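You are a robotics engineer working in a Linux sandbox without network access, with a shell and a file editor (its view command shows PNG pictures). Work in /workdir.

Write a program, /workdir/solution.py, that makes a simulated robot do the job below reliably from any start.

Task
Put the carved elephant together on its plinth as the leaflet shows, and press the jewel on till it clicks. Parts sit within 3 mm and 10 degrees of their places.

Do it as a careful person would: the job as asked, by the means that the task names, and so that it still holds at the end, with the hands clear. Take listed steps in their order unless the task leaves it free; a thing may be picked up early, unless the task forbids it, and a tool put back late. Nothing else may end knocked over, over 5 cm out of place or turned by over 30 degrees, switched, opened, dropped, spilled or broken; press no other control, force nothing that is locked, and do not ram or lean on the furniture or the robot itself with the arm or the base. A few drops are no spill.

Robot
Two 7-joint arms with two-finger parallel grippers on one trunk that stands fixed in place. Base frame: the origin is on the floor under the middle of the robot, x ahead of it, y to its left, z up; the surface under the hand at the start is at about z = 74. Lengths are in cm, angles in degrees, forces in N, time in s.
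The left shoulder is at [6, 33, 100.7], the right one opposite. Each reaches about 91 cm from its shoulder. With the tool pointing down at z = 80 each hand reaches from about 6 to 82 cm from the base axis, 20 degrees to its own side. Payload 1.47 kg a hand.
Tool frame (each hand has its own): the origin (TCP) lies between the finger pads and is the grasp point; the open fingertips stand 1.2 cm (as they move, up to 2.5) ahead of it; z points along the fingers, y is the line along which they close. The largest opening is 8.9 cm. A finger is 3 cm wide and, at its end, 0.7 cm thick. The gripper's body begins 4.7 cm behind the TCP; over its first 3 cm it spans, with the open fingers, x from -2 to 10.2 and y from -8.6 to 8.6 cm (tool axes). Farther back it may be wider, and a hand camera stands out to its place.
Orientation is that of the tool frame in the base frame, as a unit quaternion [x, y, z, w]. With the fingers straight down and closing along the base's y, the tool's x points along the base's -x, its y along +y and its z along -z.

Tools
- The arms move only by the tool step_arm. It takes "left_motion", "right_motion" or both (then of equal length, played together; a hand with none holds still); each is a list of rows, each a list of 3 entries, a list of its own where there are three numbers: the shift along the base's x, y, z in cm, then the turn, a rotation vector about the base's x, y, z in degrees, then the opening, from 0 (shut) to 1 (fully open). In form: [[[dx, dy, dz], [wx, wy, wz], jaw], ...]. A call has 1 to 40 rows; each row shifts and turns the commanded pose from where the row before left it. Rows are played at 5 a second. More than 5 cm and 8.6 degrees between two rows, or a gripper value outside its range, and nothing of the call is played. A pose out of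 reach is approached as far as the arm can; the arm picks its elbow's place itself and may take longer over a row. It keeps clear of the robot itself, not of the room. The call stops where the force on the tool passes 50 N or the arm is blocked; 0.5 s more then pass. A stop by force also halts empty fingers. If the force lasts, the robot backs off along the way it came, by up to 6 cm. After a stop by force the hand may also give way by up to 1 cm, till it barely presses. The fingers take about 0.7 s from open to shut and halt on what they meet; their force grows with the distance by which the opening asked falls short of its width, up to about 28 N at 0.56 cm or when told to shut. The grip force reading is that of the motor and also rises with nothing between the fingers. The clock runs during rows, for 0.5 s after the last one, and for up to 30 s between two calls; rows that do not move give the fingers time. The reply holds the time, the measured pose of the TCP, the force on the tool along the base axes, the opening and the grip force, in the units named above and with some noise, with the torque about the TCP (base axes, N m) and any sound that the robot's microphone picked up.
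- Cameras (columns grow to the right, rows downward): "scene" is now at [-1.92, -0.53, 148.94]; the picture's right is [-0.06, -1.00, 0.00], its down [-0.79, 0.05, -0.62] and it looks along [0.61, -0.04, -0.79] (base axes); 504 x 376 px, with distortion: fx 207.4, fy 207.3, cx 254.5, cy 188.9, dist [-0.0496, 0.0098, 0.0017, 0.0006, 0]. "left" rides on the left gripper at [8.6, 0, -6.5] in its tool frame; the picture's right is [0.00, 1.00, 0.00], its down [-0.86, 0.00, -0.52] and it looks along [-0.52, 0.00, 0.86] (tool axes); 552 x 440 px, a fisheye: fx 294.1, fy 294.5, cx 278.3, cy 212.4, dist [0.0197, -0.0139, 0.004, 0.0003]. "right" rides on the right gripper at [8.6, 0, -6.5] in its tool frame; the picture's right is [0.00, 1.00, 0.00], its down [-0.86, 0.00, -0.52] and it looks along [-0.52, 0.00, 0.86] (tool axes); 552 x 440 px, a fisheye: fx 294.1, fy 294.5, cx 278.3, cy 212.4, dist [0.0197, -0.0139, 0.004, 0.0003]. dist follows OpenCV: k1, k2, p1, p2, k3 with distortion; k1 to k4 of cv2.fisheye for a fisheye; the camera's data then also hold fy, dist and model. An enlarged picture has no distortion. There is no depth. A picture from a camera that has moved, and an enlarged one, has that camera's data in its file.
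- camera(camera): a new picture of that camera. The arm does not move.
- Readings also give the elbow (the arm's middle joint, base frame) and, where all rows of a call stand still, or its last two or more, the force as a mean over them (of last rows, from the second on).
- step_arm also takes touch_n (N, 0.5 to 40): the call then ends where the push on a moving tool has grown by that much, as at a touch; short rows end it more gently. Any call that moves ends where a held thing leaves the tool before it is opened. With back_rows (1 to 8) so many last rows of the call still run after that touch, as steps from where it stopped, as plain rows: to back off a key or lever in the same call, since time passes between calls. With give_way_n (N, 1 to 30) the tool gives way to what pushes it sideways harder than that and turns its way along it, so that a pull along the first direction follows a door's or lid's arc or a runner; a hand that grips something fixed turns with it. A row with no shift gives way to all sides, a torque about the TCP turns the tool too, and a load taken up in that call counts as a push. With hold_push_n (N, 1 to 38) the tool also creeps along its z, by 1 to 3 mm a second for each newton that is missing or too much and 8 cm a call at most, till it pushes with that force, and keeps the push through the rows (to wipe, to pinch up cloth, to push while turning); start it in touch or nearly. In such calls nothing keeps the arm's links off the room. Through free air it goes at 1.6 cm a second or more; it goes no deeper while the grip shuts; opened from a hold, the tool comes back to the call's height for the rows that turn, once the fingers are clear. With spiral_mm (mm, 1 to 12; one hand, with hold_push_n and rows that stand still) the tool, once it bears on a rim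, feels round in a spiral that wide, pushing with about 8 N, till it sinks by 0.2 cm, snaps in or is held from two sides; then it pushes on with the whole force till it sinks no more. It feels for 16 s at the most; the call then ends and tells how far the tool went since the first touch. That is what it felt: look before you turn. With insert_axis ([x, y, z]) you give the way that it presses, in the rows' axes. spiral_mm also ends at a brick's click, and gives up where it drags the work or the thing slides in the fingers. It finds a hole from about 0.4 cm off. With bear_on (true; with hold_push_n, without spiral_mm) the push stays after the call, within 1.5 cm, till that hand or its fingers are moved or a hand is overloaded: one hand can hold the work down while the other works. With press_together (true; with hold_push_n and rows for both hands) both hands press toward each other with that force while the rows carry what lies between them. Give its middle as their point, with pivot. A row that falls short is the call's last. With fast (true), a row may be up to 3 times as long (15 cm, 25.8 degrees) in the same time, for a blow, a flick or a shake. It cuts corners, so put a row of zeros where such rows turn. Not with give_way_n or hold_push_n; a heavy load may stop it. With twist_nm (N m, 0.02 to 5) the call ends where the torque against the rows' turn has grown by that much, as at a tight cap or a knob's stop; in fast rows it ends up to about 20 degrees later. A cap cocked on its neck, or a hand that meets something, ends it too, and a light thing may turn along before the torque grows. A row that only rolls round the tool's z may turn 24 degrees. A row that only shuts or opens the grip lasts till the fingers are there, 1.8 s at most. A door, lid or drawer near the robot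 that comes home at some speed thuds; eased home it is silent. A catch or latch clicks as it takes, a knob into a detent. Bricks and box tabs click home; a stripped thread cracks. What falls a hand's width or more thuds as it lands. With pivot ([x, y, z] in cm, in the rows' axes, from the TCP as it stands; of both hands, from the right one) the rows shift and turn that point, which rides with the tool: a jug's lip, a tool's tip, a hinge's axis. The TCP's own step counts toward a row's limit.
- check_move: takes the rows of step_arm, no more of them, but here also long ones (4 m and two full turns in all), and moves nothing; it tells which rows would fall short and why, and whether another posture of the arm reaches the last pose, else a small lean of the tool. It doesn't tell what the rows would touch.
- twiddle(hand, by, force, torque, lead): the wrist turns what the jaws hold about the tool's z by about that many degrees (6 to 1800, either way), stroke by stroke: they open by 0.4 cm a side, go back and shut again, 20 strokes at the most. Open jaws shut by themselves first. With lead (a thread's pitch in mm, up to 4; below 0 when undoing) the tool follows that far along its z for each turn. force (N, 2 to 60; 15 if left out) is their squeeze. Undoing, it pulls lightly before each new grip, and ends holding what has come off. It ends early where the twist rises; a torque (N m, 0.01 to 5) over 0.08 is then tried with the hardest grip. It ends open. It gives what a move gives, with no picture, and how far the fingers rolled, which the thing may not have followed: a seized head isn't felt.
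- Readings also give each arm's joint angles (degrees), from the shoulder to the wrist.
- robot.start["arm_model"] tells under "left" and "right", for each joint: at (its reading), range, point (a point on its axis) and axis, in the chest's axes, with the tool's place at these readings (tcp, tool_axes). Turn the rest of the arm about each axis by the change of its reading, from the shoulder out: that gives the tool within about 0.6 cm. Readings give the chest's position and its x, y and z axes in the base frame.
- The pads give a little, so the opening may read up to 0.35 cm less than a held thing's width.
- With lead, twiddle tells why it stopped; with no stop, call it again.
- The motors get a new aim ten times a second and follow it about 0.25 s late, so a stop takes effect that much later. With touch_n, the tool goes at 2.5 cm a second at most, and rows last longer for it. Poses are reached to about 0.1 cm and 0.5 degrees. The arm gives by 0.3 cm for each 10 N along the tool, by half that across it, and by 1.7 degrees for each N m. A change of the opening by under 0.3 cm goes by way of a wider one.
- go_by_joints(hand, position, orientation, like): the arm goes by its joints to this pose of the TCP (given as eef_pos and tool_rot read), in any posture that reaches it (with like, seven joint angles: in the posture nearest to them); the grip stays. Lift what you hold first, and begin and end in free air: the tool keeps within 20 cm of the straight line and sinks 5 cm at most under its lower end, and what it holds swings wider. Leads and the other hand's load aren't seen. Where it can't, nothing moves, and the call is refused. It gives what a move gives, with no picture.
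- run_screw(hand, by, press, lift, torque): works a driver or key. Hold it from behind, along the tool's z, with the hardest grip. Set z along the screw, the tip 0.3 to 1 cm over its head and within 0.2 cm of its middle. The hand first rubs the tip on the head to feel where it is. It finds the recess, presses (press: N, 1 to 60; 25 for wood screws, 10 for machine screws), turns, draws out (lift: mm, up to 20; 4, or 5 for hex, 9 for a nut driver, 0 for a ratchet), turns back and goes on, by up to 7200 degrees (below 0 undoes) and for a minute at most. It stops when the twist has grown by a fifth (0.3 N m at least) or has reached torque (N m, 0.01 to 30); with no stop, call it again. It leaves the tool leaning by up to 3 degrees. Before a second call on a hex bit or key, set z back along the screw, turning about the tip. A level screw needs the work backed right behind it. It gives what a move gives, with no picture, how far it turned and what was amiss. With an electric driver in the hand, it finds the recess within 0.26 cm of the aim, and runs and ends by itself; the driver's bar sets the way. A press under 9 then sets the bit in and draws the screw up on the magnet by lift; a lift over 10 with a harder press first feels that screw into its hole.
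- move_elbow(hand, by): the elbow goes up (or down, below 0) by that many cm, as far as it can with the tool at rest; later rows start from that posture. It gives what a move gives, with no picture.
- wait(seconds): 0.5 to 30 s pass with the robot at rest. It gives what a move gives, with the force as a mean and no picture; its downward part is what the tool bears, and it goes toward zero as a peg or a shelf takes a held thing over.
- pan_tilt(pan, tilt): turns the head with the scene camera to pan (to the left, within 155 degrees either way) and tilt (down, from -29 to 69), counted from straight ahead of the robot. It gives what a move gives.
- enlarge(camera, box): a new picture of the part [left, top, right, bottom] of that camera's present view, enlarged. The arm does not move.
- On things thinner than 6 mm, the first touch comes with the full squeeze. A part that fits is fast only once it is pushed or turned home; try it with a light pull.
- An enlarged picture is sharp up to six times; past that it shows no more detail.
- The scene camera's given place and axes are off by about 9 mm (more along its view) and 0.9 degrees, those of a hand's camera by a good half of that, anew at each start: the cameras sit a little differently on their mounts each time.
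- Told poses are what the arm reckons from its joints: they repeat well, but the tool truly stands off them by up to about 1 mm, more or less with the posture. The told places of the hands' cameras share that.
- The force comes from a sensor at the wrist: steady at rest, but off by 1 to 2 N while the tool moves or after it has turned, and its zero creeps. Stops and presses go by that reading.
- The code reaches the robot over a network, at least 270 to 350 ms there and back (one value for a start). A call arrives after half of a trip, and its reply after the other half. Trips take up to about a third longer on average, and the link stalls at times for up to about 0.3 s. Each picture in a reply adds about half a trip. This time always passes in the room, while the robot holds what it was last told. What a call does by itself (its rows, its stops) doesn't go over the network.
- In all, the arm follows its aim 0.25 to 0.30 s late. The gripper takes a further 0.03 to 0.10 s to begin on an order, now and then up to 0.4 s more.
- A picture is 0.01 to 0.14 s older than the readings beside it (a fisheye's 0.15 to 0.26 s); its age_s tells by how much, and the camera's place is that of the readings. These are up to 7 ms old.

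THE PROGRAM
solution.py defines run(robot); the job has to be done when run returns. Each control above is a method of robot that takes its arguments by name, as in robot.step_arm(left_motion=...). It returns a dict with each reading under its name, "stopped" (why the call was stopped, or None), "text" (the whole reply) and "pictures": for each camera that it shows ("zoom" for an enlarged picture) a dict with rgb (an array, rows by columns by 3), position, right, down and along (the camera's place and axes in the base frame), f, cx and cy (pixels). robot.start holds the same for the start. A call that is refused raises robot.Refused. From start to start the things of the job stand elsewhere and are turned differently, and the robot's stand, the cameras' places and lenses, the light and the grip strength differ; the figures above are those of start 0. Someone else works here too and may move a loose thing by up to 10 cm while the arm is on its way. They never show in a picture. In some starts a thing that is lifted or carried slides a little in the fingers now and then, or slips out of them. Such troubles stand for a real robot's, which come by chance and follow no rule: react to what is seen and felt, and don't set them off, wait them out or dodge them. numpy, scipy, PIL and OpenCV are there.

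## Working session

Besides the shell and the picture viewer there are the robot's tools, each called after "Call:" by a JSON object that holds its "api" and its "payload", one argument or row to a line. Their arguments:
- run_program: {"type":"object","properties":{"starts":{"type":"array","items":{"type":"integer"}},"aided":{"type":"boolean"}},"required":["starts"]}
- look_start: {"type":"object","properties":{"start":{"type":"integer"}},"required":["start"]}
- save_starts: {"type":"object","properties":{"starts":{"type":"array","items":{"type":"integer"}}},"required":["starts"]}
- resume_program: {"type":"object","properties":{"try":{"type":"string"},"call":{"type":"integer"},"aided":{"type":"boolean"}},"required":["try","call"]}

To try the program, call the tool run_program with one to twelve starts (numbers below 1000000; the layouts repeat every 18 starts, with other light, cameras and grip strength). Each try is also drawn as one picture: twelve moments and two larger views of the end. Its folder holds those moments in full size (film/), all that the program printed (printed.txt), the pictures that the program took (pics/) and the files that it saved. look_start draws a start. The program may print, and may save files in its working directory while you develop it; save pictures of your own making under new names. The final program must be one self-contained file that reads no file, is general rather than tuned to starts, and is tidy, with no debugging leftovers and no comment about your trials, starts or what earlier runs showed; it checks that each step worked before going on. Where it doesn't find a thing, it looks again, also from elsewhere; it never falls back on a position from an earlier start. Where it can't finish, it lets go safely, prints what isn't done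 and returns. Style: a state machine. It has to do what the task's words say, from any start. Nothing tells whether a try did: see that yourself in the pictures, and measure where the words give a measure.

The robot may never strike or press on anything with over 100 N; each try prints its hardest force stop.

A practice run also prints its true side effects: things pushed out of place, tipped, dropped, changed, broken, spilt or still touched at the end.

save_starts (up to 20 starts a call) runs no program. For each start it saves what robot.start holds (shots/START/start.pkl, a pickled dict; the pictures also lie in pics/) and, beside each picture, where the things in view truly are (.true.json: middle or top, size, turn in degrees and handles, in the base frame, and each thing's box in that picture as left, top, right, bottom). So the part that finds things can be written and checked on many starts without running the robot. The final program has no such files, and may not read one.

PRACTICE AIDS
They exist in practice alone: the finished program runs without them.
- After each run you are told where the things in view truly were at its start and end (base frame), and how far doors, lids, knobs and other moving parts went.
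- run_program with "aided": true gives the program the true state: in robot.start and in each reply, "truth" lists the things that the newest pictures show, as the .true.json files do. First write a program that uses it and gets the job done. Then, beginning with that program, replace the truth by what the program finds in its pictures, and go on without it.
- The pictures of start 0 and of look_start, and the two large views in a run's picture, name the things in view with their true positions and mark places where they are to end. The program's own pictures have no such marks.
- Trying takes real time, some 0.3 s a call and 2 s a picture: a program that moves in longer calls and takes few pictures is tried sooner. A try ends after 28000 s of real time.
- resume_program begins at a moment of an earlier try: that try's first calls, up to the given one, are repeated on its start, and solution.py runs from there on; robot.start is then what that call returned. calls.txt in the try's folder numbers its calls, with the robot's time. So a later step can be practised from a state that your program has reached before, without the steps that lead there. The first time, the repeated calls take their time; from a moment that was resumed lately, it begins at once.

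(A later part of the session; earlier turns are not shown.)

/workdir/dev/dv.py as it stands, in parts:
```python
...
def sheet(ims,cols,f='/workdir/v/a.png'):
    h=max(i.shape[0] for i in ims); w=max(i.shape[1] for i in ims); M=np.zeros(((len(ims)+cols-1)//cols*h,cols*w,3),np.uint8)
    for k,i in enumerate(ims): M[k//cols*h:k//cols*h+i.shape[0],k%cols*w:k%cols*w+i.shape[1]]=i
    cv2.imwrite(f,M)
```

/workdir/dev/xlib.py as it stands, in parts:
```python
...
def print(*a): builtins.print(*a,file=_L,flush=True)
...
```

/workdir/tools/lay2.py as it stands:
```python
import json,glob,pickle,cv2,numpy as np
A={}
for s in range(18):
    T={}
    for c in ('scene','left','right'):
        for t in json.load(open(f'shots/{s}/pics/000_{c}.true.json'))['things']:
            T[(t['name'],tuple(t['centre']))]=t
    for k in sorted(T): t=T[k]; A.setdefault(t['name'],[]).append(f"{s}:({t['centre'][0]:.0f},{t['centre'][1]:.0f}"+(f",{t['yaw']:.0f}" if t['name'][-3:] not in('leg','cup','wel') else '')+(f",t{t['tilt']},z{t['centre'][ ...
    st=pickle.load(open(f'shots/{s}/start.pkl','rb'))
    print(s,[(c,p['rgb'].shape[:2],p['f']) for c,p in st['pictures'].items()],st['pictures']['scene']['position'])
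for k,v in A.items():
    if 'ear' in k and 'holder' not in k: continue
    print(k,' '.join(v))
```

```bash
cd /workdir && cat src/30_vision.py && cat dev/dv.py
```

```text
# ------------------------------------------------------------------ vision

# How light, red and yellow each material looks beside the table top.
LOOKS = {
    "table": (0, 0, 0), "room": (-0.1, -0.3, -0.45), "paper": (0.4, -0.35, -0.45),
    "red": (-0.6, 1.2, -0.1), "cloth": (-0.4, 2.2, -0.4), "gold": (0, 0.35, 1.2),
    "pale": (0.05, 0, 0.1), "ivory": (0.3, -0.15, -0.2), "oak": (-0.35, 0.2, 0.1),
    "dark": (-0.8, -0.1, -0.5), "black": (-1.5, -0.4, -0.5), "hole": (-2.2, 0.5, 0),
}
CHANNELS = np.array([[1 / 3, 1 / 3, 1 / 3], [2.5, -2.5, 0], [0, 1.5, -1.5]], np.float32)


class Thing:
    """Something with a pose relative to its parent.  Without a shape it is a bare frame."""

    def __init__(self, name, shape=None, local=np.eye(4), parent=None):
        self.name, self.shape, self.local, self.parent = name, shape, local, parent

    @property
    def pose(self):
        return self.local if self.parent is None else self.parent.pose @ self.local

    @property
    def centre(self):
        return apply(self.pose, self.shape.centre)

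    def put(self, pose, parent=None):
        self.parent, self.local = parent, pose if parent is None else inverse(parent.pose) @ pose

    def rides_on(self, other):
        return self is other or (self.parent is not None and self.parent.rides_on(other))


@dataclass
class Outline:
    """Sample points on the visible edges of a thing."""
    points: np.ndarray
    pixels: np.ndarray
    normals: np.ndarray
    contrasts: np.ndarray
    edges: np.ndarray
    share: float


def edge_evidence(steps, contrasts):
    """Strength of colour steps, chiefly of those that go the expected way."""
    trust = 0.8 * np.minimum(1, length(contrasts) / 0.7)
    return trust * np.maximum(0, (steps * unit(contrasts)).sum(-1)) + (1 - trust) * length(steps)


class View:
    """A picture without distortion, with the robot's state at that moment.

    The lens rides on a frame whose told pose may be a little off: by the wobble.
    """

    def __init__(self, lens, focal, centre, size, rgb=None, frozen=None, spheres=None, wobble=None):
        self.lens, self.focal, self.centre, self.size = lens, focal, np.array(centre), np.array(size)
        self.rgb, self.frozen = rgb, frozen or {}
        self.spheres = np.zeros((0, 4)) if spheres is None else spheres
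        self.wobble = wobble or Thing("wobble")

    @cached_property
    def colours(self):
        return np.log(cv2.GaussianBlur(self.rgb.astype(np.float32), (0, 0), 0.8) + 14) @ CHANNELS.T

    def chain(self, thing):
        """The pose of a thing in this picture, and those of the frames that carry it."""
        if thing is None:
            return np.eye(4), {}
        pose, frames = self.chain(thing.parent)
        pose = frames[thing] = pose @ self.frozen.get(thing, thing.local)
        if thing is self.lens.parent:
            pose = frames[self.wobble] = pose @ self.wobble.local
        return pose, frames

    def pose(self, thing=None):
        return self.chain(thing or self.lens)[0]

    def project(self, points):
        seen = apply(inverse(self.pose()), points)
        return self.centre + self.focal * seen[..., :2] / np.maximum(seen[..., 2:], 1e-3)

    def contains(self, pixels, margin=3):
        return ((pixels > margin) & (pixels < self.size - 1 - margin)).all(-1)

    def scale(self, point):
        """Pixels per cm at a point."""
        return self.focal / max(apply(inverse(self.pose()), point)[2], 2)

    def behind_robot(self, points):
        eye = self.pose()[:3, 3]
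        spheres = self.spheres[length(self.spheres[:, :3] - eye) > self.spheres[:, 3] + 2]
        along = unit(points - eye) @ (spheres[:, :3] - eye).T
        aside = length(spheres[:, :3] - eye) ** 2 - along ** 2
        return ((aside < spheres[:, 3] ** 2) & (along > 0) & (along < length(points - eye)[:, None])).any(1)

    def outline(self, thing, scene, spacing=6):
        shape, pose, eye = thing.shape, self.pose(thing), self.pose()[:3, 3]
        ends, faces, owner = shape.edges
        facing = faces[..., :3] @ apply(inverse(pose), eye) + faces[..., 3] > 0
        sharp = (faces[:, 0, :3] * faces[:, 1, :3]).sum(1) < 0.62
        edges = np.flatnonzero((facing[:, 0] != facing[:, 1]) | (facing.all(1) & sharp))
        first, last = (apply(pose, shape.points[ends[edges, k]]) for k in (0, 1))
        runs = self.project(last) - self.project(first)
        lengths = np.minimum(length(runs), 3000) + 1e-9
        stations = np.arange(spacing / 2, lengths.sum(), spacing)
        rows = np.searchsorted(np.cumsum(lengths), stations)
        left = (np.cumsum(lengths)[rows] - stations) / lengths[rows]
        points, edges = last[rows] + (first - last)[rows] * left[:, None], edges[rows]
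        pixels, normals = self.project(points), unit(runs[rows, ::-1] * (1, -1))
        outward = self.project(points + 0.01 * faces[edges, :, :3].sum(1) @ pose[:3, :3].T) - pixels
        normals *= np.where((normals * outward).sum(1) < 0, -1, 1)[:, None]

        rays, depth = unit(points - eye), length(points - eye)
        gap, beyond = np.full(len(rays), np.inf), np.full(len(rays), "room", "U5")
        material, crease, own = shape.materials[owner[edges]], facing[edges].all(1), None
        for other in [thing] + [t for t in scene if t is not thing]:
            back = inverse(self.pose(other))
            middle = apply(self.pose(other), other.shape.centre) - eye
            near = np.flatnonzero(middle @ middle - (rays @ middle) ** 2 < other.shape.radius ** 2 + 0.1)
            near = near if own is None else near[own[near]]
            if len(near):
                hits = other.shape.cast(apply(back, eye), rays[near] @ back[:3, :3].T) - depth[near, None]
                if other is thing:
                    hits[np.arange(len(near)), owner[edges[near]]] = np.inf
                closer = hits.min(1) < gap[near]
                gap[near[closer]] = hits.min(1)[closer]
                beyond[near[closer]] = other.shape.materials[hits.argmin(1)[closer]]
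            if other is thing:
                own = (gap > -0.06) & ((beyond != material) | (gap > np.where(crease, 0.05, 0.5)))
        keep = own & (gap > -0.12) & self.contains(pixels) & ~self.behind_robot(points)
        contrasts = np.array([np.subtract(LOOKS[b], LOOKS[m]) for m, b in zip(material[keep], beyond[keep])])
        contrasts = contrasts.reshape(-1, 3) * (~crease | (material == "hole"))[keep, None]
        return Outline(points[keep], pixels[keep], normals[keep], contrasts, edges[keep],
                       keep.sum() / max(own.sum(), 1))

    def edges_across(self, outline, reach):
        """Offsets (pixels) and strengths of the picture's edges across each sample."""
        offsets = np.arange(-int(reach) - 3, int(reach) + 4)
        spots = outline.pixels[:, None] + outline.normals[:, None] * offsets[:, None]
        along = outline.normals[:, None, ::-1] * (1, -1)
        profile = sum(cv2.remap(self.colours, (spots + k * along).astype(np.float32), None, cv2.INTER_LINEAR,
                                borderMode=cv2.BORDER_REPLICATE) for k in (-2, 0, 2)) / 3
        evidence = edge_evidence(profile[:, 3:] - profile[:, :-3], outline.contrasts[:, None])
        before, here, after = evidence[:, :-2], evidence[:, 1:-1], evidence[:, 2:]
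        peak = (here > before) & (here >= after)
        fine = np.where(peak, 0.5 * (before - after) / np.minimum(before + after - 2 * here, -1e-6), 0)
        return offsets[1:-4] + 1.5 + fine, here * peak

    def support(self, thing, scene):
        """How well the picture bears out a thing's pose (0 to 1), and the share of it in sight."""
        outline = self.outline(thing, scene, 4)
        if len(outline.points) < 6:
            return 0.0, 0.0
        blur = 0.8 + 0.025 * self.scale(outline.points.mean(0))
        offsets, strength = self.edges_across(outline, 3 * blur)
        needed = 0.04 + 0.08 * np.minimum(length(outline.contrasts), 1.5)[:, None]
        found = np.minimum(strength / needed / 2, 1) * np.exp(-0.5 * (offsets / blur) ** 4)
        return found.max(1).mean(), outline.share


class Slack:
    """How far a frame may be from a given local pose: six deviations, in the axes of `frame`."""

    def __init__(self, thing, deviations, local=None, frame=np.eye(4)):
        self.thing, self.frame = thing, frame
        self.deviations = np.repeat(deviations, 3) if len(deviations) == 2 else np.array(deviations)
        self.rest = (thing.local if local is None else local) @ frame

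    def offset(self):
        return twist(inverse(self.rest) @ self.thing.local @ self.frame)

    def move(self, six):
        self.thing.local = self.thing.local @ self.frame @ untwist(six) @ inverse(self.frame)


def sensitivity(view, thing, outline, slacks):
    """By how many pixels each sample moves across its edge for each freedom of the slacks."""
    camera, carrying_lens = view.chain(view.lens)
    carrying_thing = view.chain(thing)[1]
    seen = apply(inverse(camera), outline.points)
    lean = -(outline.normals * seen[:, :2]).sum(1) / seen[:, 2]
    pull = np.column_stack([outline.normals, lean]) * view.focal / seen[:, 2:] @ camera[:3, :3].T
    table = np.zeros((len(pull), len(slacks), 6))
    for column, slack in enumerate(slacks):
        for sign, frames in ((1, carrying_thing), (-1, carrying_lens)):
            if slack.thing in frames:
                frame = frames[slack.thing] @ slack.frame
                force = pull @ frame[:3, :3]
                moment = np.radians(np.cross(apply(inverse(frame), outline.points), force))
                table[:, column] += sign * np.hstack([force, moment])
    return table.reshape(len(pull), -1)


def match(views, things, slacks, scene, reach):
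    """Moves the slack frames till the things' outlines lie on edges, sought within reach (cm)."""
    stiffness = np.concatenate([slack.deviations for slack in slacks]) ** -2.0
    for span in np.geomspace(reach, 0.08, 2 + (reach > 0.15) + (reach > 0.6)):
        terms = []
        for view, thing in itertools.product(views, things):
            outline = view.outline(thing, scene, np.clip(view.scale(view.pose(thing)[:3, 3]) / 6, 3, 8))
            if len(outline.points) > 3:
                scale = view.scale(outline.points.mean(0))
                offsets, strength = view.edges_across(outline, 2 + span * scale)
                terms.append((sensitivity(view, thing, outline, slacks), offsets,
                              np.minimum(strength, 0.7) ** 2, scale))
        start = np.concatenate([slack.offset() for slack in slacks])
        step = np.zeros(len(start))
        for fraction in np.geomspace(0.5, 0.15, 7):
            matrix, vector = np.diag(stiffness), -stiffness * start
            for table, offsets, strength, scale in terms:
                blur = 0.6 + fraction * span * scale
                odds = strength * np.exp(-0.5 * ((offsets - (table @ step)[:, None]) / blur) ** 2)
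                total = odds.sum(1) + 1e-12
                weighted = table.T * total / (total + 0.01) / (1 + (0.04 + 0.5 * fraction * span) * scale) ** 2
                matrix = matrix + weighted @ table
                vector = vector + weighted @ ((odds * offsets).sum(1) / total)
            step = np.linalg.solve(matrix, vector)
        for slack, six in zip(slacks, step.reshape(-1, 6)):
            slack.move(six)


def support(views, thing, scene):
    """Support for a thing's pose over several views, and the largest share of it in sight."""
    scores, shares = np.array([view.support(thing, scene) for view in views]).T
    return scores @ shares / max(shares.sum(), 1e-9), shares.max()


"""dev helpers: load the sources into one namespace"""
import glob,pickle,json,time,sys,re,os
for _f in sorted(glob.glob('/workdir/src/*.py')): exec(compile(open(_f).read(),_f,'exec'))
np.set_printoptions(suppress=True,precision=2,linewidth=200)
def truths(s):
    T={}
    for c in ('scene','left','right'):
        for t in json.load(open(f'/workdir/shots/{s}/pics/000_{c}.true.json'))['things']: T[(t['name'],tuple(t['centre']))]=t
    return [T[k] for k in sorted(T)]
def told(z):
    P=shift(*z['position']); P[:3,:3]=Rotation.from_matrix(np.array([z['right'],z['down'],z['along']]).T).as_matrix(); return P
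def PR(pr):
    P=shift(*pr[0]); P[:3,:3]=pr[1]; return P
def draw(view,things,scene,sc=1,gain=1.5,txt='',spacing=4):
    im=(255*(view.rgb[...,::-1]/255)**(1/gain)).astype(np.uint8); im=cv2.resize(im,None,fx=sc,fy=sc,interpolation=cv2.INTER_AREA if sc<1 else cv2.INTER_CUBIC)
    for t in things:
        o=view.outline(t,scene,spacing/sc)
        for p,c in zip((o.pixels+.5)*sc,o.contrasts): im[int(p[1]),int(p[0])]=(0,255,0) if c.any() else (255,255,0)
    cv2.putText(im,txt,(3,12),0,0.42,(0,255,255),1)
    return im
def sheet(ims,cols,f='/workdir/v/a.png'):
    h=max(i.shape[0] for i in ims); w=max(i.shape[1] for i in ims); M=np.zeros(((len(ims)+cols-1)//cols*h,cols*w,3),np.uint8)
    for k,i in enumerate(ims): M[k//cols*h:k//cols*h+i.shape[0],k%cols*w:k%cols*w+i.shape[1]]=i
    cv2.imwrite(f,M)
```

```bash
cd /workdir && cat dev/xlib.py && cat dev/tune.py && cat dev/e4.py dev/e5.py
```

```text
import numpy as np, cv2, time, pickle, builtins
_L=open('log.txt','w')
def print(*a): builtins.print(*a,file=_L,flush=True)
from scipy.spatial.transform import Rotation as Rot
def unit(v):
    v=np.asarray(v,float); return v/np.linalg.norm(v)
def rz(a): return Rot.from_euler('z',a,degrees=True).as_matrix()
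def ry(a): return Rot.from_euler('y',a,degrees=True).as_matrix()
def rx(a): return Rot.from_euler('x',a,degrees=True).as_matrix()
DOWN=np.diag([-1.,1,-1])
CAMP=np.array([8.6,0,-6.5]); CAMA=unit([-0.5168,0,0.8561])
class X:
    def __init__(s,robot):
        s.r=robot; s.last=robot.start; s.jaw={h:robot.start[h+'_width']/8.9 for h in('left','right')}; s.log=[]
        for h in s.jaw:
            if s.jaw[h]>0.98: s.jaw[h]=1.0
    def pose(s,h):
        return np.array(s.last[h+'_eef_pos']),Rot.from_quat(s.last[h+'_tool_rot']).as_matrix()
    def note(s,r,h,tag=''):
        if h+'_eef_pos' in r: s.last=r
        print(tag,r.get('clock'),r.get(h+'_eef_pos'),'F',r.get(h+'_contact_force'),'w',r.get(h+'_width'),r.get(h+'_finger_force'),'q',r.get(h+'_joint angles'),r['stopped'],list(r.get('pictures',{})))
    def move(s,h,p=None,R=None,jaw=None,step=4.,astep=8.,**kw):
        p0,R0=s.pose(h)
        p=p0 if p is None else np.array(p,float); R=R0 if R is None else R
        if jaw is not None: s.jaw[h]=jaw
        w=Rot.from_matrix(R@R0.T).as_rotvec(degrees=True); d=p-p0
        n=int(max(1,np.ceil(np.linalg.norm(d)/step),np.ceil(np.linalg.norm(w)/astep)))
        rows=[[(d/n).tolist(),(w/n).tolist(),s.jaw[h]]]*n
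        t=time.time()
        r=s.r.step_arm(**{h+'_motion':rows},**kw); s.note(r,h,'move %.1fs'%(time.time()-t)); return r
    def view(s,h,target,dist,az,el):
        """camera looks at target with heading az, elevation el below the level"""
        R=rz(az)@ry(el-58.88)@DOWN
        c=np.array(target)-dist*(R@CAMA)
        return c-R@CAMP,R
    def zoom(s,h,target=None,mag=3,tag=''):
        if target is None: u,v=278.3,212.4
        else:
            p,R=s.pose(h); q=R.T@(np.array(target)-p)-CAMP
            x,y,z=q[1],q@np.array([-0.8561,0,-0.5168]),q@CAMA
            th=np.arctan2(np.hypot(x,y),z); td=th*(1+0.0197*th**2-0.0139*th**4)
            u=278.3+294.1*td*x/np.hypot(x,y); v=212.4+294.5*td*y/np.hypot(x,y)
        a,b=276/mag,220/mag
        u=np.clip(u,a,552-a); v=np.clip(v,b,440-b)
        t=time.time()
        box=[int(u-a),int(v-b),int(u+a),int(v+b)]
        r=s.r.enlarge(camera=h,box=box)
        z=r['pictures']['zoom']
        print('zoom',tag,box)
        s.log.append(dict(tag=tag,hand=h,pic=z,pose=s.pose(h),width=s.last[h+'_width'],truth=r.get('truth'),q=s.last[h+'_joint angles']))
        return z
    def cam(s,h,tag=''):
        t=time.time()
        r=s.r.camera(camera=h); z=r['pictures'][h]
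        print('cam %.1fs'%(time.time()-t),tag)
        if h!='scene': s.log.append(dict(tag=tag,hand=h,pic=z,pose=s.pose(h),width=s.last[h+'_width'],truth=r.get('truth'),q=s.last[h+'_joint angles']))
        return z
    def save(s): pickle.dump(s.log,open('log.pkl','wb'))

def skew(v): return np.array([[0,-v[2],v[1]],[v[2],0,-v[0]],[-v[1],v[0],0]])
class Kin:
    def __init__(s,start,h):
        m=start['arm_model'][h]; C=np.array(start['chest axes']).T; c=np.array(start['chest position'])
        s.at=np.radians(m['at']); s.lo,s.hi=np.radians(m['range']).T
        s.pt=np.array(m['point'])@C.T+c; s.ax=np.array([unit(a) for a in m['axis']])@C.T
        s.tcp=C@m['tcp']+c; s.R=Rot.from_matrix(C@np.array(m['tool_axes']).T).as_matrix()
        s.K=[skew(a) for a in s.ax]
    def fk(s,q):
        n=len(q); R=np.tile(np.eye(3),(n,1,1)); t=np.zeros((n,3)); P=np.zeros((n,7,3)); A=np.zeros((n,7,3))
        for j in range(7):
            P[:,j]=R@s.pt[j]+t; A[:,j]=R@s.ax[j]
            a=(q[:,j]-s.at[j])[:,None,None]
            R=R@(np.eye(3)+np.sin(a)*s.K[j]+(1-np.cos(a))*(s.K[j]@s.K[j])); t=P[:,j]-R@s.pt[j]
        return R@s.tcp+t,R@s.R,P,A
    def ik(s,p,Rg,q,it=60):
        q=q.copy()
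        for _ in range(it):
            t,R,P,A=s.fk(q)
            e=np.hstack([(p-t)/30,Rot.from_matrix(Rg@R.transpose(0,2,1)).as_rotvec()])
            J=np.concatenate([np.cross(A,t[:,None]-P)/30,A],2).transpose(0,2,1)
            Ji=J.transpose(0,2,1)@np.linalg.inv(J@J.transpose(0,2,1)+0.003*np.eye(6))
            g=np.zeros_like(q); g[:,2]=-0.2*q[:,2]*(_<it-15); g[:,4]=-0.05*q[:,4]*(_<it-15)
            d=(Ji@(e-(J@g[...,None])[...,0])[...,None])[...,0]+g
            d*=np.minimum(1,0.4/np.abs(d).max(1).clip(1e-9))[:,None]
            q+=d; q[:,6]=(q[:,6]+np.pi)%(2*np.pi)-np.pi
            q[:,:6]=np.clip(q[:,:6],s.lo[:6]+.05,s.hi[:6]-.05)
        return q,(np.linalg.norm(e,axis=1)<0.003)&(np.abs(q[:,6])<s.hi[6]-.02)&(q[:,3]>0.4)
def goj(x,h,p,R,tag=''):
    k=Kin(x.r.start,h) if 'arm_model' in x.r.start else None
    q0=np.radians([x.last[h+'_joint angles']]); q0=np.vstack([q0,np.radians([[20,0,0,100,0,80,0]])])
    q,ok=k.ik(np.array(p,float),R,q0)
    if not ok.any(): print('no ik',tag); return False
    q=q[np.argmax(ok)]
    t=time.time()
    try: r=x.r.go_by_joints(hand=h,position=list(map(float,p)),orientation=Rot.from_matrix(R).as_quat().tolist(),like=np.degrees(q).tolist())
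    except x.r.Refused as e: print('refused',e); return False
    x.note(r,h,'goj %.1fs %s %s'%(time.time()-t,np.round(p,2),np.degrees(q).round(1))); return True
HS=np.array([[0,5,1,2],[0,-5,1,2],[0,0,1,2],[0,7,-6,3],[0,-7,-6,3],[9,0,-7,3],[-4.5,0,-9,3],[0,0,-10,6],[0,0,-18,5],[0,0,-25,6.]])
def clear(k,q,xmax):
    t,R,P,A=k.fk(q); S=np.einsum('nij,kj->nki',R,HS[:,:3])+t[:,None]
    return (S[...,2]-HS[:,3]>82.5).all() and (S[...,0]+HS[:,3]<xmax).all() and (P[:,3:,2]>89).all() and (S[...,0]-HS[:,3]>16).all()
def tour(x,h,name,T,mag,xmax,views):
    k=Kin(x.r.start,h); n=0
    for az,el,d in views:
        best=None
        for roll in (0,180,90,-90):
            p,R=x.view(h,T,d,az,el); a=R@CAMA; Q=Rot.from_rotvec(a*roll,degrees=True).as_matrix(); c=p+R@CAMP
            R=Q@R; p=c-R@CAMP
            q0=np.radians([x.last[h+'_joint angles']]); q,ok=k.ik(p,R,np.vstack([q0,np.radians([[20,0,0,100,0,80,0]])]))
            if not ok.any(): continue
            q=q[np.argmax(ok)]
            if abs(q[4])>1.7 or not clear(k,q0+np.linspace(0.1,1,15)[:,None]*(q-q0),xmax): continue
            c=np.abs(q-q0).sum()
            if best is None or c<best[0]: best=c,p,R
        if best and goj(x,h,best[1],best[2]):
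            x.r.wait(seconds=0.5); x.last=x.r.wait(seconds=0.5)
            x.zoom(h,T,mag*d/22,name); n+=1
            if n%3==1: x.zoom(h,T,1.6,name+'_wide')
    builtins.print(name,n)
def truths(s):
    import json
    T={}
    for c in ('scene','left','right'):
        for t in json.load(open(f'/workdir/shots/{s}/pics/000_{c}.true.json'))['things']: T[(t['name'],tuple(t['centre']))]=t
    return [T[k] for k in sorted(T)]
"""fits the float literals of src/20_models.py to the photo tour"""
exec(open('/workdir/dev/dv.py').read())
SRC='/workdir/src/20_models.py'
L=pickle.load(open('runs/005_start8/log.pkl','rb')); M=pickle.load(open('runs/007_start8/log.pkl','rb')); XC,_=pickle.load(open('runs/005_start8/cal.pkl','rb'))
mounts=[inverse(PR(l['pose']))@told(l['pic']) for l in L]
MOUNT=shift(*np.mean([m[:3,3] for m in mounts],0)); MOUNT[:3,:3]=Rotation.from_matrix([m[:3,:3] for m in mounts]).mean().as_matrix()
print(MOUNT.round(4).tolist())
def tipz(w): return 1.2-4.204+np.sqrt(5.5**2-(3.5465-(8.89-w)/2)**2)
T=truths(8); things=[]
def mk(kind,local,parent=None):
    t=Thing(kind,globals()[kind+'_shape'](),local,parent); things.append(t); return t
def tp(n,i=0,yaw=0):
    t=[t for t in T if t['name'].endswith(n)][i]; return shift(*t['centre'][:2],74)@turn(Z,t['yaw']+yaw)
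H={}; slacks=[]
for h in('left','right'):
    tool=Thing('tool'); lens=Thing('lens',None,MOUNT@untwist(np.r_[XC[h][:3],np.degrees(XC[h][3:6])]),tool)
    H[h]=tool,lens,[mk('finger',np.eye(4),tool) for s in SIDES]; slacks.append(Slack(lens,(.3,.3)))
def fing(h,w): return {f:turn(Z,180*k)@shift(0,w/2,tipz(w)) for k,f in enumerate(H[h][2])}
def mv(l):
    z=l['pic']; tool,lens,_=H[l['hand']]
    v=View(lens,z['f'],(z['cx']-.5*0,z['cy']-.5*0),z['rgb'].shape[1::-1],z['rgb'],{tool:told(z)@inverse(MOUNT),**fing(l['hand'],l['width'])}); v.tag=l['tag']
    return v
table=Thing('table',Shape(('table',box((27,91),(-49,41),(70,73.9)))))
P=dict(head=tp('head')@shift(-1.85,0,0),tusk=tp('tusk')@shift(-1.58,0,1.72)@turn(Y,89),tail=tp('tail')@shift(1.0,1.38,.55)@turn(X,-90),ear=tp('ear')@shift(0,-1.5,5.22)@turn(X,-3),
 leg=tp('leg',1)@shift(0,0,1),jewel=tp('jewel'),plinth=tp('plinth'),body=tp('body')@shift(-1.9,0,0),saddle=tp('saddle')@shift(0,0,3.05),cup=tp('cup'))
S={k:mk(k,p) for k,p in P.items()}
S['ear_holder']=mk('ear_holder',tp('holder',0,180)); S['tusk_rest']=mk('tusk_rest',shift(52.7,-40.7,74)@turn(Z,-101)); S['ear2']=mk('ear',tp('ear',1)@shift(0,-1.5,5.22)@turn(X,-3)); S['tusk2']=mk('tusk',tp('tusk',1)@shift(-1.58,0,1.72)@turn(Y,89))
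groups=[]
for k,t in S.items():
    fr=inverse(t.pose)@shift(*t.pose[:3,3]); loose=k[:4] in('tail','tusk','ear','ear2') and '_' not in k
    slacks.append(Slack(t,(.1,.1,.1,2,2,2) if loose else (.1,.1,.01,.02,.02,2),frame=fr))
for l in L:
    k=l['tag'].split('_')[0]; v=mv(l); ts=[S[k]]+{'ear':[S['ear2'],S['ear_holder']],'tusk':[S['tusk2'],S['tusk_rest']]}.get(k,[])
    if 'wide' in l['tag']: ts=ts+H[l['hand']][2]
    groups.append((v,ts,[table,*S.values(),*H[l['hand']][2]],[Slack(v.wobble,(.04,.06))]))
for k in ('tusk','head','jewel','leg','cup','body','saddle'):
    sh=[l for l in M if l['tag']==k+'_shut'][0]; h=sh['hand']; tool=H[h][0]
    t=mk(k,inverse(PR(sh['pose']))@P[k],tool); slacks.append(Slack(t,(.2,3))); w=[l for l in M if l['tag']==k+'_own'][0]['width']
    for l in M:
        v=mv(l)
        if l['tag']==k: v.frozen.update({tool:PR(l['other']),**fing(h,w)})
        if l['tag'] in(k,k+'_own'): groups.append((v,[t]+H[h][2],[t,table]+H[h][2],[Slack(v.wobble,(.06,.08))]))
        if l['tag']==k+'_pre': groups.append((v,[S[k]]+H[h][2],[table,*S.values()]+H[h][2],[Slack(v.wobble,(.04,.06))]))
slacks+=[g[3][0] for g in groups]
text=open(SRC).read(); parts=re.split(r'(\d+\.\d+)',text); p0=np.array([float(x) for x in parts[1::2]]); p=p0.copy()
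def source(p,fmt='%.6f'):
    q=list(parts); q[1::2]=[(fmt%x if x>=0 else '('+fmt%x+')') for x in p]; return ''.join(q)
kinds=sorted({t.name for t in things})
def build(p):
    ns=dict(globals()); exec(source(p),ns); return {k:ns[k+'_shape']() for k in kinds}
sig=np.where(p0>20,3,np.where(abs(p0-2.8)<1e-6,.25,.08)); sig[[i for i in range(len(p)) if re.search(r'(holder|rest)_shape(?!.*def )',''.join(parts[:2*i+1]),re.S)]]=.4
for span in eval(sys.argv[1]):
    B=build(p); D={k:np.zeros((len(B[k].points),3,len(p)),np.float32) for k in kinds}
    for i in range(len(p)):
        q=p.copy(); q[i]+=1e-3; Bi=build(q)
        for k in kinds: D[k][:,:,i]=(Bi[k].points-B[k].points)*1e3
    for t in things: t.shape=B[t.name]
    terms=[]
    for v,ts,scene,_ in groups:
        for t in ts:
            o=v.outline(t,scene,5)
            if len(o.points)<4: continue
            act=[i for i,s in enumerate(slacks) if s.thing in v.chain(t)[1] or s.thing in v.chain(v.lens)[1]]
            J=sensitivity(v,t,o,[slacks[i] for i in act]+[Slack(t,(1,1))]); pull=J[:,-6:-3]
            e=t.shape.edges[0][o.edges]; a,b=t.shape.points[e[:,0]],t.shape.points[e[:,1]]; lam=(length(apply(inverse(v.pose(t)),o.points)-a)/length(b-a))[:,None,None]
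            used=np.flatnonzero(np.abs(D[t.name]).max((0,1))>1e-6); Dk=D[t.name][:,:,used]
            Jp=np.einsum('ni,nij->nj',pull,Dk[e[:,0]]*(1-lam)+Dk[e[:,1]]*lam); sc=v.scale(o.points.mean(0)); off,st=v.edges_across(o,2+span*sc)
            terms.append((np.r_[np.concatenate([np.arange(6*i,6*i+6) for i in act]),6*len(slacks)+used],np.hstack([J[:,:-6],Jp]),off,np.minimum(st,.7)**2,sc))
    K=np.r_[np.concatenate([s.deviations for s in slacks]),sig]**-2.; x0=np.r_[np.concatenate([s.offset() for s in slacks]),p-p0]; x=0*x0
    for fr in np.geomspace(.5,.2,5):
        A=np.diag(K); b=-K*x0
        for idx,J,off,st,sc in terms:
            blur=.6+fr*span*sc; od=st*np.exp(-.5*((off-(J@x[idx])[:,None])/blur)**2); tot=od.sum(1)+1e-12
            W=J.T*tot/(tot+.01)/(1+(.03+.5*fr*span)*sc)**2; A[np.ix_(idx,idx)]+=W@J; b[idx]+=W@((od*off).sum(1)/tot)
        x=np.linalg.solve(A,b)
    for s,six in zip(slacks,x[:6*len(slacks)].reshape(-1,6)): s.move(six)
    p=p+x[6*len(slacks):]; print(span,abs(x[6*len(slacks):]).mean(),flush=True)
B=build(p)
for t in things: t.shape=B[t.name]
open('v/models_tuned.py','w').write(source(p,'%.2f'))
for h in H: print(h,twist(inverse(MOUNT)@H[h][1].local))
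print('wobble',np.std([g[3][0].offset() for g in groups],0).round(3).tolist())
for a,b in(('ear','ear_holder'),('ear2','ear_holder'),('tusk','tusk_rest'),('tusk2','tusk_rest')): print(a,twist(inverse(S[b].pose)@S[a].pose))
print('tail',twist(inverse(tp('tail'))@S['tail'].pose))
R={}
for v,ts,scene,_ in groups:
    s=v.support(ts[0],scene)[0]; R.setdefault(ts[0].name,[]).append((s,draw(v,ts,scene,txt='%s %.2f'%(v.tag,s))))
for k in R: print(k,np.array([r[0] for r in R[k]]))
pickle.dump(R,open('v/tuned.pkl','wb'))
def run(robot):
    x=X(robot); S=[]
    def grab(r,k): S.append(dict(pic=r['pictures'][k],truth=r.get('truth')))
    for h in ('left','right'):
        x.zoom(h,x.pose(h)[0]+x.pose(h)[1]@[0,4.8,-0.5],2.5,'finger'); x.zoom(h,x.pose(h)[0]+x.pose(h)[1]@[0,-4.8,-0.5],2.5,'finger')
        x.move(h,jaw=0.25); x.zoom(h,x.pose(h)[0]+x.pose(h)[1]@[0,0,0.5],2.5,'finger'); x.zoom(h,None,1.5,'wide')
    goj(x,'left',[32,38,120],rz(-15)@DOWN)
    goj(x,'right',[36,-31,120],rz(-15)@DOWN)
    r=robot.pan_tilt(pan=-5,tilt=50); print(r['text']); x.last=r
    r=robot.camera(camera='scene'); grab(r,'scene'); p=r['pictures']['scene']
    for T in ([75,25,74],[75,-7,74],[75,-38,74],[45,25,74],[45,-7,74],[45,-36,74]):
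        d=np.array(T)-p['position']; z=d@p['along']; u=p['cx']+p['f']*(d@p['right'])/z; v=p['cy']+p['f']*(d@p['down'])/z; a=p['f']*22/z
        grab(robot.enlarge(camera='scene',box=[int(u-a),int(v-a*.746),int(u+a),int(v+a*.746)]),'zoom')
    pickle.dump((S,robot.start,x.last),open('scene.pkl','wb'))
    x.save()
def run(robot):
    x=X(robot); T=truths(8)
    def at(n,i=0): return np.array([t['centre'] for t in T if t['name'].endswith(n)][i])
    def show(h,o,name,tip,R,w,ahead,mag):
        sg=1 if h=='right' else -1
        G=np.array([44,-6*sg,103.]); p=np.array(tip)-R[:,2]*2.5
        goj(x,h,p+[0,0,11],R); x.move(h,p+[0,0,4],R,jaw=min(1,(w+1.6)/8.9)); x.move(h,p,R,touch_n=4); x.move(h,p,R,touch_n=4); x.zoom(h,tip,2,name+'_pre')
        x.move(h,jaw=(w+.3)/8.9); x.move(h,jaw=0); x.zoom(h,tip,2,name+'_shut'); x.move(h,p+[0,0,3],R,step=.5); x.move(h,p+[0,0,14],R,step=2)
        for k,Rv in enumerate((rz(-90*sg)@DOWN,rz(-178*sg)@DOWN,rz(-90*sg)@ry(55)@DOWN)):
            if goj(x,h,G-Rv[:,2]*ahead,Rv):
                x.last=robot.wait(seconds=0.6); x.zoom(o,G,mag,name); x.log[-1]['other']=x.pose(h)
                if k==0: x.zoom(h,G,1.8,name+'_own')
        x.save(); goj(x,h,G,rz(-90*sg)@DOWN);goj(x,h,p+[0,0,14],R); x.move(h,p+[0,0,2],R); x.move(h,p+[0,0,1.5],R); x.move(h,p,R,step=.2,touch_n=3); x.move(h,jaw=min(1,(w+1.6)/8.9)); x.move(h,p+[0,0,12],R)
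    goj(x,'left',*x.view('left',[44,-6,103],27,-90,0))

    show('right','left','tusk',at('tusk',0)+rz(-101)@[-0.4+1.1,0,0.1],rz(-101)@ry(-30)@DOWN,1.1,2.5,5)
    show('right','left','head',at('head')+rz(-92)@[-1.8,0,-1.2],rz(-92)@DOWN,4.4,2.5,4)
    show('right','left','jewel',at('jewel')+[0,0,-1.2],rz(-90)@DOWN,2.3,2.5,6)
    show('right','left','leg',at('leg',1)+[0,0,0],rz(-120)@DOWN,2.5,3,5)
    goj(x,'left',[40,30,103],rz(-90)@DOWN);goj(x,'right',*x.view('right',[44,6,103],27,90,0)); x.move('right',jaw=1)
    show('left','right','cup',at('cup')+[0,0,-0.9],rz(-40)@ry(-15)@DOWN,4.2,2.5,6)
    show('left','right','body',at('body')+rz(160)@[-1.8,0,-1.2],rz(160)@DOWN,6.4,2.5,2.6)
    show('left','right','saddle',at('saddle')+[0,0,-1.9],rz(-124)@DOWN,6.8,2.5,4.5)
    x.save()
```

View /workdir/start0/pics/000_scene.png

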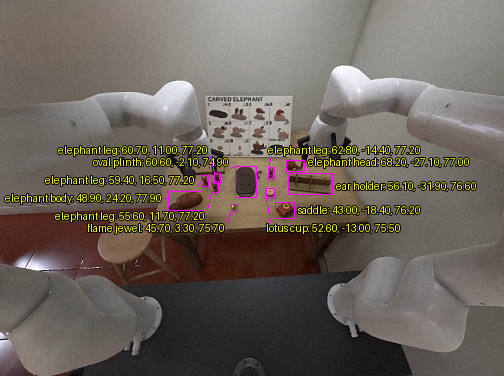

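```bash
cd /workdir && python3 tools/lay2.py; ls runs pics
```

```text
0 [('scene', (376, 504), 207.4), ('right', (440, 552), 294.1), ('left', (440, 552), 294.1)] [ -1.92  -0.53 148.94]
1 [('scene', (376, 504), 263.3), ('right', (440, 552), 294.1), ('left', (440, 552), 294.1)] [ -1.78  -0.38 149.12]
2 [('scene', (376, 504), 237.4), ('right', (440, 552), 294.1), ('left', (440, 552), 294.1)] [ -2.39  -1.99 148.66]
3 [('scene', (376, 504), 279.2), ('right', (440, 552), 294.1), ('left', (440, 552), 294.1)] [ -2.06  -1.04 148.83]
4 [('scene', (376, 504), 208.8), ('right', (440, 552), 294.1), ('left', (440, 552), 294.1)] [ -1.65  -0.67 149.31]
5 [('scene', (376, 504), 260.1), ('right', (440, 552), 294.1), ('left', (440, 552), 294.1)] [ -0.76   0.22 150.74]
6 [('scene', (376, 504), 228.2), ('right', (440, 552), 294.1), ('left', (440, 552), 294.1)] [ -2.34  -0.5  148.43]
7 [('scene', (376, 504), 229.4), ('right', (440, 552), 294.1), ('left', (440, 552), 294.1)] [ -2.45  -0.78 148.34]
8 [('scene', (376, 504), 264.9), ('right', (440, 552), 294.1), ('left', (440, 552), 294.1)] [ -1.9    0.27 148.95]
9 [('scene', (376, 504), 254.2), ('right', (440, 552), 294.1), ('left', (440, 552), 294.1)] [ -2.27  -1.78 147.33]
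10 [('scene', (376, 504), 224.7), ('right', (440, 552), 294.1), ('left', (440, 552), 294.1)] [-1.8100e+00 -3.0000e-02  1.4905e+02]
11 [('scene', (376, 504), 250.1), ('right', (440, 552), 294.1), ('left', (440, 552), 294.1)] [ -2.27  -1.26 148.62]
12 [('scene', (376, 504), 242.1), ('right', (440, 552), 294.1), ('left', (440, 552), 294.1)] [ -2.23   0.6  148.57]
13 [('scene', (376, 504), 230.6), ('right', (440, 552), 294.1), ('left', (440, 552), 294.1)] [-2.2300e+00  1.0000e-02  1.4855e+02]
14 [('scene', (376, 504), 256.3), ('right', (440, 552), 294.1), ('left', (440, 552), 294.1)] [ -2.    -0.26 148.81]
15 [('scene', (376, 504), 244.1), ('right', (440, 552), 294.1), ('left', (440, 552), 294.1)] [ -1.82  -1.38 149.2 ]
16 [('scene', (376, 504), 246.5), ('right', (440, 552), 294.1), ('left', (440, 552), 294.1)] [ -1.95  -0.51 148.89]
17 [('scene', (376, 504), 268.0), ('right', (440, 552), 294.1), ('left', (440, 552), 294.1)] [ -2.13   0.19 148.67]
ear holder 0:(56,-32,-101) 1:(53,-25,-58) 2:(44,-35,-83) 3:(47,-30,-68) 4:(61,-34,-86) 5:(62,-42,-86) 6:(48,-37,-83) 7:(46,-38,-97) 8:(40,-23,-94) 9:(39,-38,-106) 13:(40,-23,-76) 14:(53,-28,-75) 15:(62,-39,-77) 16:(59,-31,-90) 17:(46,-33,-91)
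elephant body 0:(49,24,111) 1:(52,30,93) 2:(51,11,92) 3:(46,19,-14) 4:(62,24,-105) 5:(52,-4,-85) 6:(50,12,-91) 7:(45,8,77) 8:(36,31,160) 9:(36,15,119) 10:(54,31,69) 11:(42,18,145) 12:(59,38,-177) 13:(46,27,-14) 14:(51,33,-153) 15:(62,16,-89) 16:(54,32,95) 17:(39,25,-34)
elephant head 0:(68,-27,-102) 1:(68,-18,-82) 2:(61,-29,-78) 3:(66,-26,-129) 4:(74,-22,-104) 5:(74,-36,-112) 6:(62,-31,-89) 7:(57,-32,-101) 8:(62,-22,-92) 9:(53,-30,-85) 10:(70,-18,-64) 11:(66,-35,-82) 12:(59,-23,-77) 13:(62,-19,-97) 14:(66,-26,-116) 15:(77,-27,-92) 16:(68,-24,-72) 17:(55,-27,-118)
elephant leg 0:(56,12) 0:(59,16) 0:(61,11) 0:(63,-14) 1:(42,-8) 1:(57,17) 1:(60,11) 1:(79,27) 2:(40,13) 2:(42,4) 2:(51,25) 2:(72,11) 3:(42,-5) 3:(53,7) 3:(82,29) 3:(84,34) 4:(47,18) 4:(47,23) 4:(66,11) 4:(80,36) 5:(61,9) 5:(62,-6) 5:(69,-4) 5:(88,15) 6:(35,13) 6:(41,11) 6:(52,31) 6:(59,-9) 7:(31,7) 7:(52,19) 7:(61,-23) 7:(67,23) 8:(31,-2) 8:(40,-7) 8:(41,18) 8:(68,29) 9:(51,12) 9:(54,27) 9:(60,-9) 9:(73,11) 10:(43,-1) 10:(72,17) 10:(73,25) 10:(84,25) 11:(48,-6) 11:(55,25) 11:(64,-2) 11:(64,27) 12:(37,1) 12:(53,22) 12:(62,-5) 12:(62,7) 13:(39,8) 13:(58,6) 13:(64,-3) 13:(80,28) 14:(40,6) 14:(64,8) 14:(70,6) 14:(76,30) 15:(50,20) 15:(54,-12) 15:(55,10) 15:(65,2) 16:(42,22) 16:(61,30) 16:(62,14) 16:(88,26) 17:(38,35) 17:(44,7) 17:(52,24) 17:(76,26)
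elephant tail 0:(64,-9,-76,t90,z74.5) 1:(86,-39,45,t90,z74.5) 2:(37,-47,178,t90,z74.5) 3:(60,-47,69,t90,z74.5) 4:(69,-11,179,t100,z75.1) 5:(63,-27,137,t90,z74.5) 6:(64,-12,141,t90,z74.5) 7:(72,-37,49,t90,z74.5) 8:(30,-37,-66,t90,z74.5) 9:(34,-44,-44,t77,z75.2) 10:(64,-32,-12,t105,z75.1) 11:(60,-30,92,t90,z74.5) 12:(54,-18,-33,t90,z74.5) 13:(58,-12,-109,t90,z74.5) 14:(66,-48,-135,t90,z74.5) 15:(53,-28,-143,t90,z74.5) 16:(44,-41,-42,t90,z74.5) 17:(58,-34,-92,t90,z74.5)
flame jewel 0:(46,3) 1:(52,-4) 2:(34,-32) 3:(51,-10) 4:(52,-24) 5:(70,-51) 6:(38,-34) 7:(31,-17) 8:(54,-13) 9:(41,-1) 10:(45,-30) 11:(39,6) 12:(65,-23) 13:(49,12) 14:(43,-19) 15:(55,-21) 16:(53,-14) 17:(32,-28)
lotus cup 0:(53,-13) 1:(49,11) 2:(34,-18) 3:(61,11) 4:(50,-18) 5:(47,-37) 6:(34,-14) 7:(58,-2) 8:(63,0) 9:(34,-6) 10:(54,4) 11:(38,-25) 12:(43,25) 13:(52,18) 14:(48,7) 15:(49,13) 16:(47,-13) 17:(34,-15)
oval plinth 0:(61,-2,-1) 1:(66,-5,179) 2:(54,-8,-176) 3:(67,-4,61) 4:(63,-6,-81) 5:(69,-19,21) 6:(46,-4,177) 7:(44,-12,101) 8:(51,0,-71) 9:(50,-9,-99) 10:(68,-1,96) 11:(61,-17,-173) 12:(51,-2,-86) 13:(51,-5,-2) 14:(63,-7,-91) 15:(70,-11,-36) 16:(54,1,-130) 17:(56,-8,151)
saddle 0:(43,-18,26) 1:(43,-0,-119) 2:(39,-8,5) 3:(60,23,145) 4:(50,-2,55) 5:(61,19,-92) 6:(32,5,-23) 7:(31,0,74) 8:(37,5,-124) 9:(36,-21,12) 10:(46,14,68) 11:(54,6,9) 12:(34,8,125) 13:(36,-2,169) 14:(53,21,-142) 15:(49,-1,-129) 16:(55,18,-156) 17:(40,-2,33)
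wooden tusk 0:(75,-43,-115) 0:(80,-45,-115) 1:(66,-41,-102) 1:(71,-42,-102) 2:(57,-49,-81) 2:(62,-48,-81) 3:(76,-35,-105) 3:(81,-36,-105) 4:(83,-34,-64) 4:(88,-31,-64) 5:(76,-47,-99) 5:(81,-48,-99) 6:(64,-41,-81) 6:(69,-41,-81) 7:(58,-48,-60) 7:(63,-46,-61) 8:(50,-40,-101) 8:(55,-41,-101) 9:(55,-52,-77) 9:(60,-50,-77) 10:(80,-37,-67) 10:(84,-35,-67) 11:(72,-48,-73) 11:(77,-47,-73) 12:(69,-35,-115) 12:(74,-37,-115) 13:(65,-39,-52) 13:(69,-36,-52) 14:(74,-38,-89) 14:(79,-38,-89) 15:(84,-38,-75) 15:(88,-37,-75) 16:(75,-36,-80) 16:(80,-36,-80) 17:(54,-40,-99) 17:(59,-41,-99)
leg holder 10:(65,24,-87) 11:(64,13,-90) 12:(59,23,-90)
pics:

runs:
002_start0
003_start0
004_start0
005_start8
006_start8
007_start8
008_start1
008_start10
008_start14
008_start3
008_start4
008_start5
008_start7
008_start9
```

```bash
cd /workdir && ls runs/002_start0 runs/002_start0/pics runs/003_start0/pics runs/008_start10 runs/008_start10/pics && python3 - <<'E'
exec(open('dev/dv.py').read())
S,st,last=pickle.load(open('runs/008_start10/scene.pkl','rb'))
sheet([s['pic']['rgb'][...,::-1] for s in S[1:]],3)
print([(s['pic']['f'],s['pic']['cx'],s['pic']['cy']) for s in S])
print({k:v for k,v in st.items() if k not in('pictures','truth','text')})
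E
```

```text
runs/002_start0:
calls.txt
film
film.png
pics
printed.txt
solution.py

runs/002_start0/pics:
000_left.json
000_left.png
000_right.json
000_right.png
000_scene.json
000_scene.png
001_zoom.json
001_zoom.png
002_zoom.json
002_zoom.png
003_zoom.json
003_zoom.png
004_zoom.json
004_zoom.png

runs/003_start0/pics:
000_left.json
000_left.png
000_right.json
000_right.png
000_scene.json
000_scene.png
003_right.json
003_right.png
004_zoom.json
004_zoom.png
007_zoom.json
007_zoom.png
008_zoom.json
008_zoom.png
010_zoom.json
010_zoom.png
013_zoom.json
013_zoom.png
014_zoom.json
014_zoom.png
015_zoom.json
015_zoom.png
016_zoom.json
016_zoom.png
020_right.json
020_right.png
021_scene.json
021_scene.png
022_zoom.json
022_zoom.png
023_zoom.json
023_zoom.png
024_zoom.json
024_zoom.png
025_zoom.json
025_zoom.png

runs/008_start10:
calls.txt
film
film.png
log.pkl
log.txt
pics
printed.txt
scene.pkl
solution.py

runs/008_start10/pics:
000_left.json
000_left.png
000_right.json
000_right.png
000_scene.json
000_scene.png
001_zoom.json
001_zoom.png
002_zoom.json
002_zoom.png
004_zoom.json
004_zoom.png
005_zoom.json
005_zoom.png
006_zoom.json
006_zoom.png
007_zoom.json
007_zoom.png
010_zoom.json
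010_zoom.png
011_zoom.json
011_zoom.png
016_scene.json
016_scene.png
017_zoom.json
017_zoom.png
018_zoom.json
018_zoom.png
019_zoom.json
019_zoom.png
020_zoom.json
020_zoom.png
021_zoom.json
021_zoom.png
022_zoom.json
022_zoom.png
[(224.7, 254.5, 188.9), (1178.4, 621.8, 289.7), (1223.6, 260.4, 314.1), (1223.6, -90.1, 337.4), (958.4, 591.4, 26.9), (994.8, 229.6, 49.5), (1007.1, -100.9, 74.1)]
{'stopped': None, 'clock': 0.0, 'left_eef_pos': [46.72, 20.86, 99.88], 'left_tool_rot': [0.0, 1.0, 0.0, 0.0], 'left_contact_force': [0.0, 0.0, 0.0], 'left_wrist_torque': [0.0, 0.0, 0.0], 'left_width': 8.88, 'left_finger_force': 0.0, 'left_joint angles': [62.6, -13.4, -42.4, 121.9, -9.6, 68.4, -155.4], 'left_elbow': [7.79, 37.31, 130.09], 'right_eef_pos': [41.91, -19.57, 103.63], 'right_tool_rot': [0.0, 1.0, -0.001, 0.0], 'right_contact_force': [0.0, 0.0, 0.0], 'right_wrist_torque': [0.0, 0.0, 0.0], 'right_width': 8.88, 'right_finger_force': 0.1, 'right_joint angles': [37.4, -19.1, -14.5, 124.1, -4.9, 74.6, -155.0], 'right_elbow': [2.99, -37.02, 130.1], 'chest position': [0.01, 0.01, 100.72], 'chest axes': [[1.0, -0.0002, 0.0], [0.0002, 1.0, 0.0], [0.0, 0.0, 1.0]], 'head pan, tilt': [-0.2, 51.2], 'arm_model': {'left': {'at': [62.6, -13.35, -42.36, 121.87, -9.61, 68.37, -155.43], 'range': [[-175.0, 175.0], [-116.0, 118.0], [-175.0, 175.0], [-3.0, 181.0], [-175.0, 175.0], [-95.0, 178.0], [-175.0, 175.0]], 'point': [[6.0, 33.0, 0.0], [6.0, 33.0, 0.0], [2.89, 39.01, 28.51], [7.76, 37.28, 29.4], [39.81, 24.04, 23.87], [39.81, 24.04, 23.87], [46.72, 20.87, 14.17]], 'axis': [[0.0, 0.0, -1.0], [0.8878, 0.4603, 0.0], [0.1063, -0.205, -0.973], [0.3543, 0.9221, -0.1556], [-0.8451, 0.3869, 0.3689], [0.4162, 0.9093, -0.0004], [0.0004, 0.0003, 1.0]], 'slides': [False, False, False, False, False, False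, False], 'tcp': [46.71, 20.87, -0.81], 'tool_axes': [[-1.0, 0.0003, 0.0004], [0.0003, 1.0, -0.0003], [-0.0004, -0.0003, -1.0]]}, 'right': {'at': [37.43, -19.1, -14.54, 124.1, -4.92, 74.55, -155.02], 'range': [[-175.0, 175.0], [-116.0, 118.0], [-175.0, 175.0], [-3.0, 181.0], [-175.0, 175.0], [-95.0, 178.0], [-175.0, 175.0]], 'point': [[6.0, -33.0, 0.0], [6.0, -33.0, 0.0], [-1.61, -38.83, 27.69], [3.0, -36.95, 29.35], [35.07, -22.75, 27.63], [35.07, -22.75, 27.63], [41.95, -19.55, 17.92]], 'axis': [[0.0, 0.0, 1.0], [-0.6078, 0.7941, 0.0], [-0.2598, -0.1988, 0.945], [-0.3999, 0.9129, 0.0821], [0.8735, 0.4067, -0.2675], [-0.4223, 0.9065, -0.0005], [-0.0009, -0.0009, -1.0]], 'slides': [False, False, False, False, False, False, False], 'tcp': [41.94, -19.56, 2.94], 'tool_axes': [[-1.0, 0.0, 0.0009], [0.0, 1.0, -0.0009], [-0.0009, -0.0009, -1.0]]}}}
```

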